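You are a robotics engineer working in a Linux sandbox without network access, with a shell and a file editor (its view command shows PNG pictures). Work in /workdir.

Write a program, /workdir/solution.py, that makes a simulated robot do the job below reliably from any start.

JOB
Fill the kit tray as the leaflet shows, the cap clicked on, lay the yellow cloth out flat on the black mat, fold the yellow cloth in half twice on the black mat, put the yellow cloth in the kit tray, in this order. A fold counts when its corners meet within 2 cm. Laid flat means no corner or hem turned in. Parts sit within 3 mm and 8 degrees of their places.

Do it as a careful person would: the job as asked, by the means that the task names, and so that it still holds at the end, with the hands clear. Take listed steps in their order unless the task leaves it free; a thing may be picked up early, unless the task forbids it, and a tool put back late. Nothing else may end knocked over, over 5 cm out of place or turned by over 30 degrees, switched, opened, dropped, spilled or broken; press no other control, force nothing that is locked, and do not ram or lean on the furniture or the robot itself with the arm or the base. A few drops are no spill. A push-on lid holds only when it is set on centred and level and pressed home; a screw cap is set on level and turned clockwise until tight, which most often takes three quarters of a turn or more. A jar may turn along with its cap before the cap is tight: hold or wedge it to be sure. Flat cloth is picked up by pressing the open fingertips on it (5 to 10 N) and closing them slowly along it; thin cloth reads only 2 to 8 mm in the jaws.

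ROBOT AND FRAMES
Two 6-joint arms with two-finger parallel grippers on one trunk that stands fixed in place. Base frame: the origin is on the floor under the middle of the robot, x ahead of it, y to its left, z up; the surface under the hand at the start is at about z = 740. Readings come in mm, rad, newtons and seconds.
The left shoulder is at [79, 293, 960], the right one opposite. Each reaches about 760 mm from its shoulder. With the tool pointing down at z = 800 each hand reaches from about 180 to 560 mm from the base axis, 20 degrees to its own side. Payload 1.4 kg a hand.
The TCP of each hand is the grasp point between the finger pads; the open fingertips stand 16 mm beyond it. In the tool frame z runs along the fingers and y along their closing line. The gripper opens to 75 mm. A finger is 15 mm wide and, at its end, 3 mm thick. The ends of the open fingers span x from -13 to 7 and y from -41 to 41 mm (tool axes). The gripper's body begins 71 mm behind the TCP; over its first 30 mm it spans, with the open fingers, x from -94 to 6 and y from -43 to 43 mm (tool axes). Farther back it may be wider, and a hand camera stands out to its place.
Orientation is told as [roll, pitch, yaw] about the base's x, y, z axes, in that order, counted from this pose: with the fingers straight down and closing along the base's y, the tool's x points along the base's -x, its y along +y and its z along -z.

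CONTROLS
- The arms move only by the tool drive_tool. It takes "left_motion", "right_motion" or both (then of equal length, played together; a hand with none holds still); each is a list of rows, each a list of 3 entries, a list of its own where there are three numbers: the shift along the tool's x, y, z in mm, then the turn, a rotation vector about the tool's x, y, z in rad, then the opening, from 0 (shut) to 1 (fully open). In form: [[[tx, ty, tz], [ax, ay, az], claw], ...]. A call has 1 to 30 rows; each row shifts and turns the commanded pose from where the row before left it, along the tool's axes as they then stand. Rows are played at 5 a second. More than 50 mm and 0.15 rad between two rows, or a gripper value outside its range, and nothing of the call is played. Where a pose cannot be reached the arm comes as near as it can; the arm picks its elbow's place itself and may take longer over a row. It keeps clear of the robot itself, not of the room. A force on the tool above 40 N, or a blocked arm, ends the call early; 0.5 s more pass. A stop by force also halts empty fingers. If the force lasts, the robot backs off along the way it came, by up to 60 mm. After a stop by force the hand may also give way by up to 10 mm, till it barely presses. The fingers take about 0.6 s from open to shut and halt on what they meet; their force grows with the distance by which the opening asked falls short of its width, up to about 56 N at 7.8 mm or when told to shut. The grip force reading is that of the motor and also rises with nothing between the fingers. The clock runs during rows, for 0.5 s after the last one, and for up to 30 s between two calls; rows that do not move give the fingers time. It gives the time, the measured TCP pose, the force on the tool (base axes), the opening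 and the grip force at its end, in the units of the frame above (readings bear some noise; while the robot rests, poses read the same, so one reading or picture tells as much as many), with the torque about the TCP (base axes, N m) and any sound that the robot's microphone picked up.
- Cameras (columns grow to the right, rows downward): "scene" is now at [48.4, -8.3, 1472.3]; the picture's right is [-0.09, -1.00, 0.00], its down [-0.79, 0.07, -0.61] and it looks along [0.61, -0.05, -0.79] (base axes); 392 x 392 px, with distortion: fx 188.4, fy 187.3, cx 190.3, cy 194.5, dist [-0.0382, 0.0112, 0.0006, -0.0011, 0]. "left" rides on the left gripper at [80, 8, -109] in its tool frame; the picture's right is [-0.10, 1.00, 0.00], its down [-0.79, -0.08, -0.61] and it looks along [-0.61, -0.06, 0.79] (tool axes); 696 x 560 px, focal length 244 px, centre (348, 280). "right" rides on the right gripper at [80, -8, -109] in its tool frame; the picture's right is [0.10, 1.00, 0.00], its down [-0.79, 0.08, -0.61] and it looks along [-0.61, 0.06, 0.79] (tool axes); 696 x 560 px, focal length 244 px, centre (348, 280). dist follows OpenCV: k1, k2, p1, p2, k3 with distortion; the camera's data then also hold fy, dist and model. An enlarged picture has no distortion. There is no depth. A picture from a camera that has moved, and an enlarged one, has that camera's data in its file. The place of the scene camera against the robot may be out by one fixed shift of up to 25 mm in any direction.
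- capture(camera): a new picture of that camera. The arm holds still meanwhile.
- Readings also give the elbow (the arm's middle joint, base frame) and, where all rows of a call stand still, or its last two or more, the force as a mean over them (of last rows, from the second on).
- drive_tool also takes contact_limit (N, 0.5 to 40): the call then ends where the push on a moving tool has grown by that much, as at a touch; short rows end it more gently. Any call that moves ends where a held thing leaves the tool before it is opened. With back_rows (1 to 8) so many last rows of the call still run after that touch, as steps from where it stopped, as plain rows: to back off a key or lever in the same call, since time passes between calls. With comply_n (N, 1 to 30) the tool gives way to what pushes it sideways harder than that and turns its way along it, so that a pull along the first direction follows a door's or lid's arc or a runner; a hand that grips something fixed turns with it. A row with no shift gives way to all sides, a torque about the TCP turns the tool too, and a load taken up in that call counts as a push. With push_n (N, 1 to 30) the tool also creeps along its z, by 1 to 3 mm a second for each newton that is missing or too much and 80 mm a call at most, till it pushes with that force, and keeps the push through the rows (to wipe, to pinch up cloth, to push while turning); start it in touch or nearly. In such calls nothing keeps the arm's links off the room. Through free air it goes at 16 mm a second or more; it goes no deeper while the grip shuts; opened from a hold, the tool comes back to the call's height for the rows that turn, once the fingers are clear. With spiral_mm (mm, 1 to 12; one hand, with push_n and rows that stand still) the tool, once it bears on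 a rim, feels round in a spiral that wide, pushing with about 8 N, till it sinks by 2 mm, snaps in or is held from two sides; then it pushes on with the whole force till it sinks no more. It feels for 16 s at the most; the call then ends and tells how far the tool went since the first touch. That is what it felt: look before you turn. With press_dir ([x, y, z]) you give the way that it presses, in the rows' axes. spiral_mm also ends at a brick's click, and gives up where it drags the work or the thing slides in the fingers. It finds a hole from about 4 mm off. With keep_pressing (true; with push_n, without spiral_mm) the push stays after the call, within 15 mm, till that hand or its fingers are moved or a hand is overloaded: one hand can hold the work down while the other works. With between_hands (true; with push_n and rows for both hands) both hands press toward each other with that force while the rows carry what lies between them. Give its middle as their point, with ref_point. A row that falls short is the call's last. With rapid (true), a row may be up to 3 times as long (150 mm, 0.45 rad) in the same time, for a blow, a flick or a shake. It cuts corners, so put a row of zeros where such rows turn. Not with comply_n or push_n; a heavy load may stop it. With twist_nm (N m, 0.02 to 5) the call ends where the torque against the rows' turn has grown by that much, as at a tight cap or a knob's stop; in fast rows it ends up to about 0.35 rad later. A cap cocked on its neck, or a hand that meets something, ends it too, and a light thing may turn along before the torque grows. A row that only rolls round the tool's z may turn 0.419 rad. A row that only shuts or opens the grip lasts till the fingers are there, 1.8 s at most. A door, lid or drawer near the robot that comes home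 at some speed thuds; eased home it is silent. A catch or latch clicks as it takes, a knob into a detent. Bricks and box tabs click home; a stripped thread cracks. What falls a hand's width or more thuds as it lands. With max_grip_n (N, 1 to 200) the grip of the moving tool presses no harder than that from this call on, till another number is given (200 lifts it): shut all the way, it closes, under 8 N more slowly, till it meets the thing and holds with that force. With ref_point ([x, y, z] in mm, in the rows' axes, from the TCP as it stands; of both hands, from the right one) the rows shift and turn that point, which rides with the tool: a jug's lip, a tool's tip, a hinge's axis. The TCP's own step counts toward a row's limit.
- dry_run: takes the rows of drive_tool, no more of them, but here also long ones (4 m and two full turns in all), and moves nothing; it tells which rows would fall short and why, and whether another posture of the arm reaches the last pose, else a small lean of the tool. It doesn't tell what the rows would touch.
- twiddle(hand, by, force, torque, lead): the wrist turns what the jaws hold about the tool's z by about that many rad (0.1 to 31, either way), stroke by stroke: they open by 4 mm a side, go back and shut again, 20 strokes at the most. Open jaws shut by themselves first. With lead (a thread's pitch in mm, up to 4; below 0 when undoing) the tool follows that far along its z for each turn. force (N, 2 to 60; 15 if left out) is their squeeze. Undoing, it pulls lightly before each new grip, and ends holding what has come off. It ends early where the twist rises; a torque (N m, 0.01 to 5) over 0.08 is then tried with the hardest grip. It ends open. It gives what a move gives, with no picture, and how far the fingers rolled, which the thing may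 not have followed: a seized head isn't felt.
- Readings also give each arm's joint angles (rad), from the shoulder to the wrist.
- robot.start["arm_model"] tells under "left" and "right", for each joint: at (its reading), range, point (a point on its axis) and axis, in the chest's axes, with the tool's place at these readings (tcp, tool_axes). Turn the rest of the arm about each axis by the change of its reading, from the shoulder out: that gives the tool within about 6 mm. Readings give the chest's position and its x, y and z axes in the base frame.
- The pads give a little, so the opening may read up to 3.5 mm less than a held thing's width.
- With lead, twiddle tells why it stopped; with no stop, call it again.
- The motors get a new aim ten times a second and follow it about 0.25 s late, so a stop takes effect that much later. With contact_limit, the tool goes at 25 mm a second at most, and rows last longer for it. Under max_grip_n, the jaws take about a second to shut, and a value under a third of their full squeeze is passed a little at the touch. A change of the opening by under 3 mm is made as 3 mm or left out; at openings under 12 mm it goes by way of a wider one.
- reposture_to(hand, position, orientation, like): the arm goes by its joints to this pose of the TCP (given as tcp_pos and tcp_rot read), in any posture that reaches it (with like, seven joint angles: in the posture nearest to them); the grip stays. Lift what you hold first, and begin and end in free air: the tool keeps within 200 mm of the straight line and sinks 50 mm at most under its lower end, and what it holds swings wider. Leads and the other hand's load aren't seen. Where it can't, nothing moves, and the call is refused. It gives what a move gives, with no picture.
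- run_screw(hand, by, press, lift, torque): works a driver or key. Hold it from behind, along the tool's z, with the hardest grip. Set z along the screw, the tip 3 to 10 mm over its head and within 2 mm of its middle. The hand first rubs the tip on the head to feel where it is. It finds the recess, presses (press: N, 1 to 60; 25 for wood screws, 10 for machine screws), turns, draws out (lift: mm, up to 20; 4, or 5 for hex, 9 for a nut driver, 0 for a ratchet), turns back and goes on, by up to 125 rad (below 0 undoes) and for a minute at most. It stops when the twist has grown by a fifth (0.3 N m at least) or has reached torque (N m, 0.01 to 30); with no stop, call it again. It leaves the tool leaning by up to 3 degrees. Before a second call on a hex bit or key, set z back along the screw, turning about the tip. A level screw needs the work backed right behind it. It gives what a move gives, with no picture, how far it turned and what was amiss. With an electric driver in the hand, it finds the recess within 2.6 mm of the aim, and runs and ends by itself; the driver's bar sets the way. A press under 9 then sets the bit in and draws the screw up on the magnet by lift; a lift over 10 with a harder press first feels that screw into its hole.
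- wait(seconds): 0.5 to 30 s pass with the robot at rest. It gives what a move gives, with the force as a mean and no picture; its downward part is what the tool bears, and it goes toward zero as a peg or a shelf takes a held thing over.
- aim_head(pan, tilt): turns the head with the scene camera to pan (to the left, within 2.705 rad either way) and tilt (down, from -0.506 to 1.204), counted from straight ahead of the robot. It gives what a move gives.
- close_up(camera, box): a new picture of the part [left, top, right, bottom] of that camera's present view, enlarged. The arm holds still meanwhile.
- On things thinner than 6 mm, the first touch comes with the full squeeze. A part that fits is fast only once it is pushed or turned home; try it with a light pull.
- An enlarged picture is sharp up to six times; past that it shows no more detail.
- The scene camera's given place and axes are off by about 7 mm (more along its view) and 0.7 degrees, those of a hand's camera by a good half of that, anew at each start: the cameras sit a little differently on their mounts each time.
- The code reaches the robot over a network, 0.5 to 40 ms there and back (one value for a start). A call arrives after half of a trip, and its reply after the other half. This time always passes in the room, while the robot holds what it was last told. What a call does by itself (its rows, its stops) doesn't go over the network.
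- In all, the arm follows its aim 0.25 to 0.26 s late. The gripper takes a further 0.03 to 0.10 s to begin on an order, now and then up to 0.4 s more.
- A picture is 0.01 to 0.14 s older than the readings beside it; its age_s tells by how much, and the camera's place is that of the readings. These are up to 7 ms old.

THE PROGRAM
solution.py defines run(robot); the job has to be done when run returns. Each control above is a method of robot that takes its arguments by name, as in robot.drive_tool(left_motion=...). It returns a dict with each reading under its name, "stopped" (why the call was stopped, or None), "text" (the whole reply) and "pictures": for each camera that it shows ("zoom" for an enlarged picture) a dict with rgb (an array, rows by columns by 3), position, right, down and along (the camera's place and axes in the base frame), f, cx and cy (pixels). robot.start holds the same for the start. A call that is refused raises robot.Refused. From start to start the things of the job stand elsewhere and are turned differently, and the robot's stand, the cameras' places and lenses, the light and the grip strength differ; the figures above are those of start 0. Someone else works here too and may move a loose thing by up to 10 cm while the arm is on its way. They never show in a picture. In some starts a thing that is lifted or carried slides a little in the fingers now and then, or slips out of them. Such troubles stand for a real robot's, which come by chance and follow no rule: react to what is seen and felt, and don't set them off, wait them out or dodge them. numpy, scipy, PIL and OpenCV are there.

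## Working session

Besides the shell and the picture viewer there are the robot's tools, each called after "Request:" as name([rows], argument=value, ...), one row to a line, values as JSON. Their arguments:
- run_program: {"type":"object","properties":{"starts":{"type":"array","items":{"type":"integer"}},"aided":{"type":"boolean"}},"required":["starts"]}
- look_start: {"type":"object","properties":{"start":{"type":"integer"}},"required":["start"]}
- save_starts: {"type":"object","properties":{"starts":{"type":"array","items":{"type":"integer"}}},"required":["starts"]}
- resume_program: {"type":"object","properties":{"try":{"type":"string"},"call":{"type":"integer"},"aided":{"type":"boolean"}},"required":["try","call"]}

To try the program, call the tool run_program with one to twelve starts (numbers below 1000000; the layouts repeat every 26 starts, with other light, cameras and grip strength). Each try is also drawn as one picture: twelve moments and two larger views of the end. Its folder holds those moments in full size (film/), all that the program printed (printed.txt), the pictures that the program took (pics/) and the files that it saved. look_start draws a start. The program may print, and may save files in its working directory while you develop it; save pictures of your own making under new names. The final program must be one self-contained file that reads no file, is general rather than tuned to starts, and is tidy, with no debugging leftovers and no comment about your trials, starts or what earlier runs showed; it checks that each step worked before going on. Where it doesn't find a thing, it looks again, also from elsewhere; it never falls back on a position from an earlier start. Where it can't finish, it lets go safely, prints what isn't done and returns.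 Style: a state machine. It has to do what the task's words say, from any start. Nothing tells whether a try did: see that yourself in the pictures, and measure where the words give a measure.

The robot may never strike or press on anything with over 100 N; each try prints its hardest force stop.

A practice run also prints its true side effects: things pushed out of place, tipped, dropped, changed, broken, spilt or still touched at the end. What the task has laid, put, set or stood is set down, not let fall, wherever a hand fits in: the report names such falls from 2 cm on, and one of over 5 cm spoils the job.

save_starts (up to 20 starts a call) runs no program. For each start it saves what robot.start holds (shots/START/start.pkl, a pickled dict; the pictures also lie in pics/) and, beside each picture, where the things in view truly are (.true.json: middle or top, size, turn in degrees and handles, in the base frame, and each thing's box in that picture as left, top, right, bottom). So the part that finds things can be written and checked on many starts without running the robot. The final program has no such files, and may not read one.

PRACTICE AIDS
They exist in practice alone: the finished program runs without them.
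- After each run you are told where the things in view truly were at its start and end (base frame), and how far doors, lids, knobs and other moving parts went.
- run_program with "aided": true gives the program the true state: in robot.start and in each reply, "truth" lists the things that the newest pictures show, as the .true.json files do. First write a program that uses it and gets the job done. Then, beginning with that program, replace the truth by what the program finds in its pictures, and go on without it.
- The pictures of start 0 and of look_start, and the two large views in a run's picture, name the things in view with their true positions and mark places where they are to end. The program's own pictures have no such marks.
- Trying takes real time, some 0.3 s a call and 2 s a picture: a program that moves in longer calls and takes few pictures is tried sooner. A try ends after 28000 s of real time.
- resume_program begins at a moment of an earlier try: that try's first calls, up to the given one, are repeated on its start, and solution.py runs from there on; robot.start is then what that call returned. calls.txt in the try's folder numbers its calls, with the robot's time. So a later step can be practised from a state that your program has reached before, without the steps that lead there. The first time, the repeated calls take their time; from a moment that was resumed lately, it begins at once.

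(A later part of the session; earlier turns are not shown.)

```bash
cd /workdir; wc -l src/*.py dev/*.py off/*.py; cat src/40_tray.py
```

```text
    25 src/00_head.py
   279 src/10_geometry.py
   267 src/20_arm.py
   342 src/30_rig.py
   211 src/40_tray.py
   101 src/55_cloth_sight.py
   243 src/60_cloth_moves.py
   314 src/62_folding.py
    27 dev/c0.py
    15 dev/c1.py
     3 dev/c2.py
    35 dev/c3.py
    75 dev/c4.py
   167 dev/c5.py
    77 dev/c6.py
    45 dev/c7.py
    26 dev/cal.py
    79 dev/core0.py
    46 dev/dbg.py
    12 dev/e1.py
    16 dev/e2.py
    10 dev/p0.py
    12 dev/p1.py
    11 off/base.py
    16 off/det.py
     6 off/f23.py
    20 off/feas.py
    26 off/feas2.py
    24 off/feas3.py
    16 off/rect.py
  2546 total


# ---------------------------------------------------------------- seeing the tray

class Tray(Frame):
    """The kit tray; its y runs from the bed towards the foam strip, and the spray's hole lies towards its x."""

    HALF = np.array([95.0, 125.0])
    FLOOR, FOAM, RIM = 4.0, 29.0, 30.0
    HOLES = {"spray": (55.0, 16.7), "brush": (-3.0, 11.1), "tube": (-57.5, 13.6)}      # x and radius

    @property
    def bed(self):
        return Frame(self.world([0, -31]), self.yaw)

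    def hole(self, name):
        return self.world([self.HOLES[name][0], 90.0])

    def foam_corners(self):
        return at(self.world([0, 90] + box_corners([98, 38])), self.FOAM)

    def obstacles(self):
        boxes = {"bed": ([0, -31], [90, 89], self.RIM), "foam": ([0, 92], [95, 33], self.RIM),
                 "near rim": ([-92, 0], [3, 125], 14), "far rim": ([92, 0], [3, 125], 14), "end rim": ([0, -122], [95, 3], 14)}
        return {name: (Frame(self.world(middle), self.yaw), np.array(half, float), height)
                for name, (middle, half, height) in boxes.items()}

    def fitted(self, view, reach=8.0, rise=0.5):
        """The tray as the foam's edges and holes show it, how much higher they seem, and the share that fits."""
        edge, outward = polygon_samples([0, 90] + box_corners([90, 30]), 24, 0.08)
        open_side = outward[:, 1] < -0.5
        heights = np.where(open_side & (self.local(view.position)[1] < 60), self.FLOOR, self.FOAM)
        for x, radius in self.HOLES.values():
            ring = towards(heading([x, 90] - self.local(view.position)) + np.linspace(-1.3, 1.3, 14))
            edge, outward = np.vstack([edge, [x, 90] + ring * radius]), np.vstack([outward, ring])
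            heights = np.r_[heights, np.full(len(ring), self.FOAM)]

        def moved(x):
            yaw = self.yaw + x[2]
            return Tray(self.world([0, 90]) + x[:2] - left_of(towards(yaw)) * 90, yaw)

        def contour(x):
            return level_contour(moved(x).world(edge), outward @ moved(x).axes, heights + x[3])

        x, share = fit_contour(view, np.log(view.gray + 5), contour, [reach, reach, reach / 60, rise], reach,
                               lambda inner, outer: (outer - inner > 0.15) & (inner < 4.8))
        return moved(x), x[3], share


def find_tray(view, mat):
    """The tray, from the dark foam strip beside its light bed, or None."""
    cell = 4.0
    cells = mat.world(np.stack(np.meshgrid(np.arange(-260, 420, cell), np.arange(-400, 640, cell), indexing="ij"), -1))
    pixels = view.project(at(cells, Tray.FOAM))
    shade, seen = np.log(sample(view.gray, pixels) + 5), view.sees(pixels)
    if seen.sum() < 2000:
        return None
    darkness = (np.clip((np.percentile(shade[seen], 85) - shade - 0.6) / 0.25, -1, 1) * seen).astype(np.float32)
    offsets = np.stack(np.meshgrid(*[np.arange(-34, 35) * cell] * 2, indexing="ij"), -1)
    best = (-np.inf, None)
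    for yaw in np.radians(np.arange(-180, 180, 4)):
        local = Frame([0, 0], yaw).local(offsets)
        beyond = (np.abs(local) - [90, 30]).max(-1)
        bed = (np.abs(local - [0, -70]) < [75, 22]).all(-1)
        bands = [(beyond < -2, 1.0), ((beyond > 2) & (beyond < 9), -0.7), (bed, -0.3)]
        kernel = sum(band * weight / band.sum() for band, weight in bands).astype(np.float32)
        score = cv2.filter2D(darkness, -1, kernel, borderType=cv2.BORDER_CONSTANT) * (mat.local(cells)[..., 0] < 300)
        index = np.unravel_index(score.argmax(), score.shape)
        if score[index] > best[0]:
            best = (score[index], Frame(cells[index], mat.yaw + yaw))
    score, foam = best
    trays = [Tray(foam.world([0, -90 * sense]), foam.yaw + np.pi * (sense < 0)).fitted(view, 10) for sense in (1, -1)]
    tray, _, share = max(trays, key=lambda fit: fit[2])
    return tray if score > 1.0 and share > 0.4 else None


# ---------------------------------------------------------------- seeing the parts

def blueness(rgb):
    return (rgb[..., 2] - rgb[..., 0]) / (rgb.mean(-1) + 20) / 0.6


def greenness(rgb):
    return (rgb[..., 1] - np.maximum(rgb[..., 0], rgb[..., 2])) / (rgb.mean(-1) + 20) / 0.65


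def redness(rgb):
    return (rgb[..., 0] - 1.5 * np.maximum(rgb[..., 1], rgb[..., 2])) / (rgb.mean(-1) + 20) / 0.85


class Part:
    """A round part. Its pose is the middle of its foot and its axis; bands are the heights that have its colour."""

    def __init__(self, name, radius, height, grip, colour, bands):
        self.name, self.radius, self.height, self.grip, self.colour, self.bands = name, radius, height, grip, colour, bands

    def tone(self, view):
        return self.colour(view.balanced)

    def surface(self, eye, foot, axis, heights, shares, out=0.0):
        """Points on the side that faces the eye, and the normals there; a share of 1 or -1 is on its outline."""
        foot, axis = foot[..., None, :], axis[..., None, :]
        towards_eye = eye - foot - axis * np.sum((eye - foot) * axis, -1, keepdims=True)
        angle = np.arccos(np.minimum(self.radius / norm(towards_eye), 1))[..., None] * shares[:, None]
        normals = np.cos(angle) * unit(towards_eye) + np.sin(angle) * np.cross(axis, unit(towards_eye))
        return foot + axis * heights[:, None] + normals * (self.radius + out), normals

    def contour(self, eye, foot, axis):
        """Points round the coloured bands, with tangents and outward directions."""
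        pieces = []
        for low, high in self.bands:
            points, normals = self.surface(eye, foot, axis, *grid(np.arange(low + 2, high - 1, 2.0), [-1, 1]))
            pieces.append((points, 0 * points + axis, normals))
            for height, sense in ((low, -1), (high, 1))[:1 + (low == 0)]:
                points, normals = self.surface(eye, foot, axis, *grid([height], np.linspace(-0.75, 0.75, 12)))
                pieces.append((points, np.cross(axis, normals), 0 * points + axis * sense))
        return [np.vstack(values) for values in zip(*pieces)]

    def hull(self, foot, axis):
        across = np.linalg.svd(axis[None])[2][1:]
        return np.vstack([foot + axis * height + box_corners([self.radius + 2] * 2) @ across for height in (-1, self.height + 1)])

    def scores(self, view, feet, axes):
        """How well the picture shows the part at each of these poses, from 0 to 1."""
        low, high = self.bands[0]
        probes = [(grid(np.r_[np.concatenate([np.linspace(a + 3, b - 3, 4) for a, b in self.bands])], [-0.45, 0, 0.45]), 0, 1),
                  (grid(np.linspace(low + 5, high - 5, 3), [-1, 1]), 5, -0.6), (grid([low - 7, high + 7], [-0.3, 0.3]), 0, -0.6)]
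        image, total = np.clip(self.tone(view) * 2.5 - 0.6, 0, 1).astype(np.float32), 0
        for (heights, shares), out, weight in probes:
            pixels = view.project(self.surface(view.position, feet, axes, heights, shares, out)[0])
            total = total + weight * (sample(image, pixels) * view.sees(pixels)).mean(-1)
        return total

    def guesses(self, view):
        """Poses, standing and lying, that put the first band on the pixels of the part's colour."""
        pixels = np.argwhere((self.tone(view) > 0.5) & (view.hidden == 0))[:, ::-1]
        pixels, middle = pixels[::len(pixels) // 1500 + 1], np.mean(self.bands[0])
        standing = at(view.on_table(pixels, middle))
        axes = at(towards(np.arange(24) * np.pi / 12), -TABLE_Z)
        lying = at(view.on_table(pixels[::2], self.radius), self.radius)[:, None] - axes * middle
        return (np.vstack([standing, lying.reshape(-1, 3)]),
                np.vstack([0 * standing + UP, np.broadcast_to(axes, lying.shape).reshape(-1, 3)]))

    def fit(self, view, pose, sigma, reach):
        """The pose to which the part's contour leads; pose(x) gives the foot and the axis. Also the share that fits."""
        x, share = fit_contour(view, -self.tone(view), lambda x: self.contour(view.position, *pose(x)), sigma, reach, self.is_edge)
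        return pose(x), share

    @staticmethod
    def is_edge(inner, outer):
        return (inner < -0.35) & (outer > 0.7 * inner)

    def find(self, view, allowed):
        """The part's pose on the bench, where allowed(xy) is true, or None."""
        feet, axes = self.guesses(view)
        feet, axes = feet[allowed(feet[:, :2])], axes[allowed(feet[:, :2])]
        if len(feet) == 0:
            return None
        scores = self.scores(view, feet, axes) - 0.05 * (axes[:, 2] < 0.5)
        fits = []
        for choice in (axes[:, 2] > 0.5, axes[:, 2] < 0.5):
            best = np.argmax(np.where(choice, scores, -1))
            if choice[best] and scores[best] > max(0.6, scores.max() - 0.2):
                foot, axis = feet[best], axes[best]
                pose, share = self.fit(view, lambda x: (foot + x[:3], rot_z(x[3]) @ axis), [6, 6, 0.5, 0.2], 5)
                fits.append((share + 0.1 * axis[2], pose))
        share, pose = max(fits, key=lambda fit: fit[0], default=(0, None))
        return pose if share > 0.5 else None


class WhiteTop(Part):
    """A part that is known by its top, a disc lighter than all round it."""

    RING = towards(np.arange(36) * np.pi / 18)

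    def __init__(self, name, radius, height, grip, top_radius):
        super().__init__(name, radius, height, grip, None, None)
        self.top_radius = top_radius

    def tone(self, view):
        return np.log(view.gray + 5)

    def contour(self, eye, foot, axis):
        first = unit(np.cross(axis, [0.6, 0.8, 0.0]))
        ring = self.RING @ np.array([first, np.cross(axis, first)])
        return foot + axis * self.height + ring * self.top_radius, np.cross(axis, ring), ring

    @staticmethod
    def is_edge(inner, outer):
        return outer - inner > 0.03

    def guesses(self, view):
        blurred = cv2.GaussianBlur(view.gray, (0, 0), 1.0)
        light = (blurred > 0.92 * ndimage.maximum_filter(blurred, 25)) & (blurred > 0.85 * np.percentile(blurred, 80))
        cells = np.unique(np.rint(view.on_table(np.argwhere(light & (view.hidden == 0))[:, ::-1], self.height) / 2), axis=0) * 2
        return at(cells), 0 * at(cells) + UP

    def scores(self, view, feet, axes):
        image, tops = cv2.GaussianBlur(self.tone(view), (0, 0), 0.7), feet + UP * self.height
        inner, outer = (view.project(tops[:, None] + at(self.RING[::3] * radius, -TABLE_Z)) for radius in (7.5, 17.5))
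        side = view.project(self.surface(view.position, feet, axes, *grid([self.height / 2], [-0.3, 0.3]))[0])
        top = sample(image, inner).min(-1)
        apart = np.clip((top - np.sort(sample(image, outer), -1)[:, -2]) / 0.05, -1, 2)
        shaded = np.clip((top - sample(image, side).max(-1)) / 0.2, -1, 1)
        return (0.35 * apart + 0.5 * shaded) * view.sees(inner).all(-1)


SPRAY = Part("spray", 16.0, 87.0, 48.0, blueness, [(0.0, 27.5), (55.7, 63.0)])
TUBE = Part("tube", 12.6, 66.0, 48.0, greenness, [(0.0, 55.5)])
BRUSH = Part("brush", 10.2, 72.0, 42.0, redness, [(0.0, 42.7)])
CAP = WhiteTop("cap", 12.4, 26.0, 19.0, 12.0)
```

```bash
cd /workdir; cat src/30_rig.py
```

```text
# ---------------------------------------------------------------- both arms and the cameras

class Rig:
    """Moves the arms to true poses and takes pictures whose camera poses are true."""

    def __init__(self, robot):
        self.robot = robot
        self.arms = [Arm(name, robot.start) for name in HANDS]
        self.left, self.right = self.arms
        self.reply = robot.start
        self.mat = None
        self.scene = robot.start["pictures"]["scene"]
        self.scene_error = np.zeros(6)
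        self.obstacles = {}

    def other(self, arm):
        return self.right if arm is self.left else self.left

    def heard(self, reply):
        self.reply = reply
        for arm in self.arms:
            arm.update(reply)
        return reply

    def play(self, paths, claws=None, **options):
        """Drive along paths of joint readings of equal length; True if the call ran to its end."""
        count = len(next(iter(paths.values())))
        for first in range(0, count, 30):
            motions = {}
            for arm, path in paths.items():
                claw = np.broadcast_to((claws or {}).get(arm, arm.claw), count)
                motions[arm.name + "_motion"] = [arm.row_to(*row) for row in list(zip(path, claw))[first:first + 30]]
            reply = self.heard(self.robot.drive_tool(**motions, **options))
            short = "out of reach" in reply["text"] and any(norm(arm.pose[0] - arm.goal[0]) > 25 for arm in paths)
            if reply["stopped"] or short or "push_n" in options or "comply_n" in options:
                for arm in paths:
                    arm.rest_here()
            if reply["stopped"] or short:
                return False
        return True

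    def sync(self, *arms):
        """In free air, give the robot an absolute aim so that its commanded pose is known again."""
        for arm in arms:
            if arm.in_step:
                continue
            position, axes = arm.chain(arm.aim)[:2]
            angles = Rotation.from_matrix(axes @ TOOL_DOWN).as_euler("xyz")
            like = np.zeros(7)
            like[arm.joints] = arm.aim
            try:
                self.heard(self.robot.reposture_to(hand=arm.name, position=position.tolist(),
                                                   orientation=angles.tolist(), like=like.tolist()))
            except self.robot.Refused:
                continue
            arm.command, arm.lead, arm.in_step = (position, axes), np.zeros(6), not self.reply["stopped"]

    @staticmethod
    def joint_path(arm, poses):
        path = []
        for pose in poses:
            q = arm.reach(pose, -0.02)
            if q is None:
                raise Trouble(f"the {arm.name} hand cannot reach {np.round(pose[0])}")
            path.append(q)
        return path

    def move(self, goals, step=20.0, claws=None, **options):
        """Move hands in straight lines through their lists of poses, in step with each other."""
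        poses = {arm: [] for arm in goals}
        starts = {arm: arm.goal for arm in goals}
        for ends in zip(*goals.values()):
            twists = {arm: twist_between(starts[arm], end) for arm, end in zip(goals, ends)}
            count = max(max(norm(t[:3]) / step, norm(t[3:]) / min(0.105, step / 150)) for t in twists.values())
            count = max(int(np.ceil(count)), 1)
            for arm, end in zip(goals, ends):
                poses[arm] += [shifted(starts[arm], twists[arm] * (i + 1) / count) for i in range(count)]
                starts[arm] = end
        return self.play({arm: self.joint_path(arm, poses[arm]) for arm in goals}, claws, **options)

    def line(self, arm, *poses, step=20.0, claw=None, **options):
        return self.move({arm: poses}, step, None if claw is None else {arm: claw}, **options)

    def shift(self, arm, offset, **options):
        position, axes = arm.goal
        return self.line(arm, (position + offset, axes), **options)

    def grip(self, claws, rows=4, **options):
        return self.play({arm: [arm.aim] * rows for arm in claws}, claws, **options)

    def settle(self, *arms, within=2.0):
        """Lead the joints on until friction no longer keeps the hands off their aims."""
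        for _ in range(4):
            off = [arm for arm in arms if norm(arm.pose[0] - arm.goal[0]) > within]
            for arm in off:
                arm.lead = arm.lead + np.clip(arm.aim - arm.q, -0.02, 0.02)
            if not off or not self.play({arm: [arm.aim] for arm in off}):
                return

    def swing_path(self, arm, start, end, step):
        """A path by the joints that sinks no lower than the line between its ends."""
        heights = [arm.true_chain(q)[0][2] for q in (start, end)]
        for count in itertools.count(1):
            path = [start + (end - start) * i / count for i in range(count + 1)]
            poses = [arm.chain(q)[:2] for q in path]
            twists = np.array([twist_between(a, b) for a, b in zip(poses, poses[1:])])
            if norm(twists[:, :3]).max() < step and norm(twists[:, 3:]).max() < 0.105:
                break
        for i in range(1, count):
            position, axes = arm.true_chain(path[i])[:2]
            lack = heights[0] + (heights[1] - heights[0]) * i / count - position[2]
            raised = arm.reach((position + UP * lack, axes), -0.02) if lack > 0 else None
            path[i] = path[i] if raised is None else raised
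        return path[1:]

    def in_turns(self, left, right):
        """The two arms' paths, with pauses where they would come too near each other; None if there is no way."""
        balls = [[arm.balls(q) for q in path] for arm, path in zip(self.arms, (left, right))]
        gaps = np.array([[ball_gap(a, b) for b in balls[1]] for a in balls[0]])
        least = min(20.0, gaps[0, 0] - 3, gaps[-1, -1] - 3)
        ways = {(0, 0): []}
        for i, j in zip(*np.nonzero(gaps >= least)):
            before = [ways[cell] for cell in ((i - 1, j), (i, j - 1), (i - 1, j - 1)) if cell in ways]
            if before:
                ways[i, j] = min(before, key=len) + [(i, j)]
        way = ways.get((len(left) - 1, len(right) - 1))
        return way and {self.left: [left[i] for i, _ in way], self.right: [right[j] for _, j in way]}

    def swing(self, goals, step=34.0, claws=None):
        """Take hands through free air to joint readings."""
        self.sync(*goals)
        paths = self.in_turns(*[[arm.aim] + (self.swing_path(arm, arm.aim, goals[arm], step) if arm in goals else [])
                                for arm in self.arms])
        if paths is None:
            raise Trouble("the arms are in each other's way")
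        if not self.play({arm: paths[arm] for arm in goals}, claws):
            raise Trouble("an arm was stopped on its way: " + str(self.reply["stopped"]))
        for arm in goals:
            lag = np.clip(arm.aim - arm.q, -0.01, 0.01) * arm.lead / arm.friction
            arm.friction = np.clip(arm.friction + 0.15 * lag * arm.in_step, 0.001, 0.03)

    def park(self, *arms):
        """Swing the arms out to their sides, high above the bench."""
        self.swing({arm: np.array([-1.15, -0.1, 1.8, 1.35, 1.57, 0.0]) for arm in arms})

    def clearance(self, positions, axes, ignore=(), wall=None, skim=0.0, gap=None):
        """For any number of hand poses, how far the hand keeps from the bench, the trunk and what stands about.

        A wall (a point and a normal) is an upright plane that the hand has to stay in front of.
        The bench counts as lower by skim. The fingertips count only if their gap is given."""
        hand = Arm.HAND if gap is None else Arm.hand_balls(gap)
        centres = positions[..., None, :] + hand[:, :3] @ np.swapaxes(axes, -1, -2)
        beam = self.shelf().max(0)
        gaps = [centres[..., 2] - TABLE_Z + skim, norm(np.maximum(centres - beam, 0)[..., ::2]), norm(centres[..., :2]) - 90]
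        gaps += [norm(centres[..., :2] - arm.base) - 75 for arm in self.arms]
        if wall is not None:
            gaps.append((centres[..., :2] - wall[0]) @ wall[1])
        for name, (frame, half, height) in self.obstacles.items():
            if name not in ignore:
                beyond = np.concatenate([np.abs(frame.local(centres)) - half, centres[..., 2:] - TABLE_Z - height], -1)
                gaps.append(norm(np.maximum(beyond, 0)))
        return (np.min(gaps, 0) - hand[:, 3]).min(-1)

    def allows(self, arm, positions, axes, room=0.12, clear=12.0, **options):
        return (arm.rough_joints(positions, axes)[1] > room) & (self.clearance(positions, axes, **options) > clear)

    def apart(self, left, right):
        """The gap between the two arms at these joint readings."""
        return ball_gap(self.left.balls(left), self.right.balls(right))

    def hand_view(self, arm, box=None, learn=True):
        if box is None:
            view = View(self.robot.capture(camera=arm.name)["pictures"][arm.name])
        else:
            view = View(self.robot.close_up(camera=arm.name, box=[int(v) for v in box])["pictures"]["zoom"])
        q = arm.joints_in(view)
        view.hand = arm.true_chain(q)[:2]
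        view.position, view.axes = arm.camera(view.hand)
        for part in arm.fingers(arm.gap):
            view.hide(view.hand[0] + part @ view.hand[1].T, view.f * 0.012)
        if learn and self.learn_from(arm, q, view):
            view.hand = arm.true_chain(q)[:2]
            view.position, view.axes = arm.camera(view.hand)
        return view

    def hand_zoom(self, arm, points, margin=6):
        """A picture of a hand's camera, enlarged round these points."""
        whole = arm.lens
        pixels = whole.project(points, arm.camera(arm.pose))
        size = np.array(whole.gray.shape[::-1])
        half = size / 2 * np.clip(((np.ptp(pixels, axis=0) + 2 * margin) / size).max(), 1 / 6, 1)
        middle = np.clip((pixels.min(0) + pixels.max(0)) / 2, half, size - half)
        return self.hand_view(arm, np.rint(np.r_[middle - half, middle + half]), learn=False)

    def learn_from(self, arm, q, view):
        """Improve the arm's calibration by the mat's edges in a picture."""
        slack = 2 * arm.slack(q)
        guesses = [None]
        if slack > 0.05:
            guesses += [np.r_[0, 0, 0, turn] for turn in np.vstack([np.eye(3), -np.eye(3)]) * slack / 3]
        fits = [fit_to_mat(view, self.mat, min(slack, 0.08), guess) for guess in guesses]
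        camera, information, counts = max(fits, key=lambda fit: fit[2].sum())
        enough = np.sum(counts >= 10) >= 3 and counts.sum() >= 80 if slack > 0.05 else counts.sum() >= 25
        if enough:
            arm.learn(q, camera, information)
        return enough

    def aim_head(self, xy):
        offset = at(xy) - self.scene["position"]
        self.heard(self.robot.aim_head(pan=heading(offset), tilt=float(np.arctan2(-offset[2], norm(offset[:2])))))
        self.scene = self.robot.capture(camera="scene")["pictures"]["scene"]

    def scene_view(self, points=None):
        """An undistorted picture of the scene camera, enlarged round these points."""
        whole = View(self.scene)
        size = np.array(whole.gray.shape[::-1])
        box = np.r_[0, 0, size]
        if points is not None:
            pixels = whole.project(points, shifted((whole.position, whole.axes), self.scene_error))
            half = np.clip(np.ptp(pixels, axis=0).max() / 2 + 2, size.min() / 12, size.min() / 2)
            middle = np.clip((pixels.min(0) + pixels.max(0)) / 2, half, size - half)
            box = np.r_[middle - half, middle + half]
        view = View(self.robot.close_up(camera="scene", box=[int(round(v)) for v in box])["pictures"]["zoom"])
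        view.position, view.axes = shifted((view.position, view.axes), self.scene_error)
        for arm in self.arms:
            for hull in arm.hulls():
                view.hide(hull)
        view.hide(self.shelf(12))
        return view

    def shelf(self, margin=0):
        """Corners of the beam that carries the two arms."""
        shift = np.mean([arm.error[12:15] for arm in self.arms], 0)
        top = self.left.point[0, 2] - 20
        return shift + np.array(list(itertools.product([-120, 160 + margin], [-420, 420], [top - 60, top])))

    def locate_mat(self):
        """Find the mat with the scene camera and calibrate that camera on it."""
        for spot in ([430, 0], [430, 250], [430, -250]):
            self.aim_head(spot)
            self.mat = find_mat(self.scene_view(at(Frame(spot, 0).world(box_corners([330, 560])))))
            if self.mat is None:
                continue
            self.aim_head(self.mat.world([80, 60]))
            view = self.scene_view(at(self.mat.world(box_corners(MAT_HALF + 50))))
            camera, _, counts = fit_to_mat(view, self.mat, 0.02)
            if np.sum(counts >= 10) >= 3:
                self.scene_error = twist_between((view.position, view.axes), camera)
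                return
        raise Trouble("the black mat was not found")

    def survey_poses(self, arm, count):
        """Joint readings, as unlike as can be, from which the hand's camera sees much of the mat."""
        generator = np.random.default_rng(0)
        outline = at(polygon_samples(self.mat.world(box_corners(MAT_HALF)), 8)[0])
        candidates = []
        for _ in range(4000):
            xy = arm.base + generator.uniform(230, 620) * towards(
                heading(self.mat.xy - arm.base) + generator.uniform(-0.9, 0.9))
            yaw = heading(xy - arm.base) + generator.uniform(-1.4, 1.4)
            pose = (at(xy, generator.uniform(150, 300)),
                    hand_axes(yaw, generator.uniform(-0.3, 0.8)) @ rot([generator.uniform(-0.45, 0.45), 0, 0]))
            position, axes = arm.camera(pose)
            local = (outline - position) @ axes
            u, v = (local[:, :2] / np.maximum(local[:, 2:], 1)).T
            seen = (np.abs(u) < 1.25) & (v > -1.0) & (v < np.where(np.abs(u) < 0.6, 0.0, 0.3))
            hand = arm.outline(pose)
            if (seen.reshape(4, -1).sum(1).min() < 3 or seen.sum() < 22 or hand[:, 2].min() < TABLE_Z + 130
                    or hand[:, 0].min() < 190 or self.mat.local(hand)[:, 0].max() > 300):
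                continue
            q = arm.reach(pose, 0.15)
            if q is not None:
                candidates.append((q, arm.camera_slope(q)[1] / arm.PLAY[:, None]))
            if len(candidates) >= 90:
                break
        normal, chosen = np.linalg.inv(arm.doubt), []
        while candidates and len(chosen) < count:
            gains = [np.linalg.slogdet(normal + slope.T @ slope)[1] for _, slope in candidates]
            q, slope = candidates.pop(int(np.argmax(gains)))
            normal = normal + slope.T @ slope
            chosen.append(q)
        return chosen

    def locate_fingers(self, arm):
        """Learn how the camera sits on the hand from the fingertips, held up before the room's walls."""
        brightest = 0
        for swing, wrist in itertools.product((0.0, 0.4, -0.5, -1.0), (0.2, -0.3)):
            self.swing({arm: np.array([swing, -0.3, 1.9, wrist, 1.57, 0.0])}, claws={arm: 1.0})
            view = self.hand_view(arm, [248, 190, 448, 350], learn=False)
            brightest = np.maximum(brightest, view.gray)
            arm.tip_rays = fingertip_rays(brightest, view, arm.tip_directions(np.zeros(6)))
            if arm.tip_rays is not None:
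                return arm.refit()

    def calibrate(self, arm):
        """Look at the mat from several postures; gives the pictures, with their true camera poses."""
        poses, views = self.survey_poses(arm, 7), []
        while poses:
            q = poses.pop(int(np.argmin([np.abs(q - arm.aim).max() for q in poses])))
            self.swing({arm: q})
            views.append((arm.q.copy(), self.hand_view(arm)))
        if len(arm.sightings) < 4:
            raise Trouble(f"the {arm.name} camera does not show the mat")
        for q, view in views:
            view.position, view.axes = arm.camera(arm.true_chain(q)[:2])
            view.position, view.axes = fit_to_mat(view, self.mat, 0.01)[0]
        return [view for _, view in views]


def fingertip_rays(gray, view, expected):
    """Directions, in the camera's axes, of the two fingertips where they stand before a light ground."""
    gray = cv2.GaussianBlur(gray, (0, 0), 1.0)
    dark, light = np.percentile(gray[-len(gray) // 5:], 10), np.percentile(gray, 75)
    shade = np.clip((gray - dark) / (light - dark) * 2.5 - 0.4, 0, 1)
    size = int(0.04 * view.f)
    half = size // 2
    v, u = np.mgrid[-5 * size:5 * size + 1, -3 * size:3 * size + 1]
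    rays = []
    for side, ray in zip((-1, 1), expected):
        # A fingertip is the point of a long dark wedge that leans inwards.
        across, near = u * side, np.maximum(np.abs(u), np.abs(v)) <= size
        finger = (v > 2) & (across > 0.05 * v - 3) & (across < 0.5 * v)
        ground = near & ((v < -3) | (across < -0.3 * v - size / 3) | (across > v + size / 3))
        kernel = ground / ground.sum() - finger / finger.sum() - (finger & near) / (finger & near).sum()
        score = cv2.filter2D(shade, -1, kernel.astype(np.float32))
        score[:, np.abs((np.arange(gray.shape[1]) - view.centre[0]) / view.f - ray[0]) > 0.1] = 0
        score[:size] = score[-size:] = 0
        row, column = np.unravel_index(score.argmax(), score.shape)
        if score[row, column] < 0.75:
            return None
        patch = shade[row - half:row + half, column - half:column + half] < 0.5
        labels = ndimage.label(patch)[0]
        rows, columns = np.nonzero(patch & (labels == labels[-1, half + side * half // 4]))
        if len(rows) == 0 or rows.min() == 0:
            return None
        point = rows < rows.min() + 0.008 * view.f
        tip = np.array([column + columns[point].mean(), row + rows.min() - 0.5]) - half
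        rays.append((tip - view.centre) / view.f)
    spread = np.abs(np.diff(rays - expected, axis=0))
    return np.array(rays) if (spread < [0.14, 0.03]).all() else None
```

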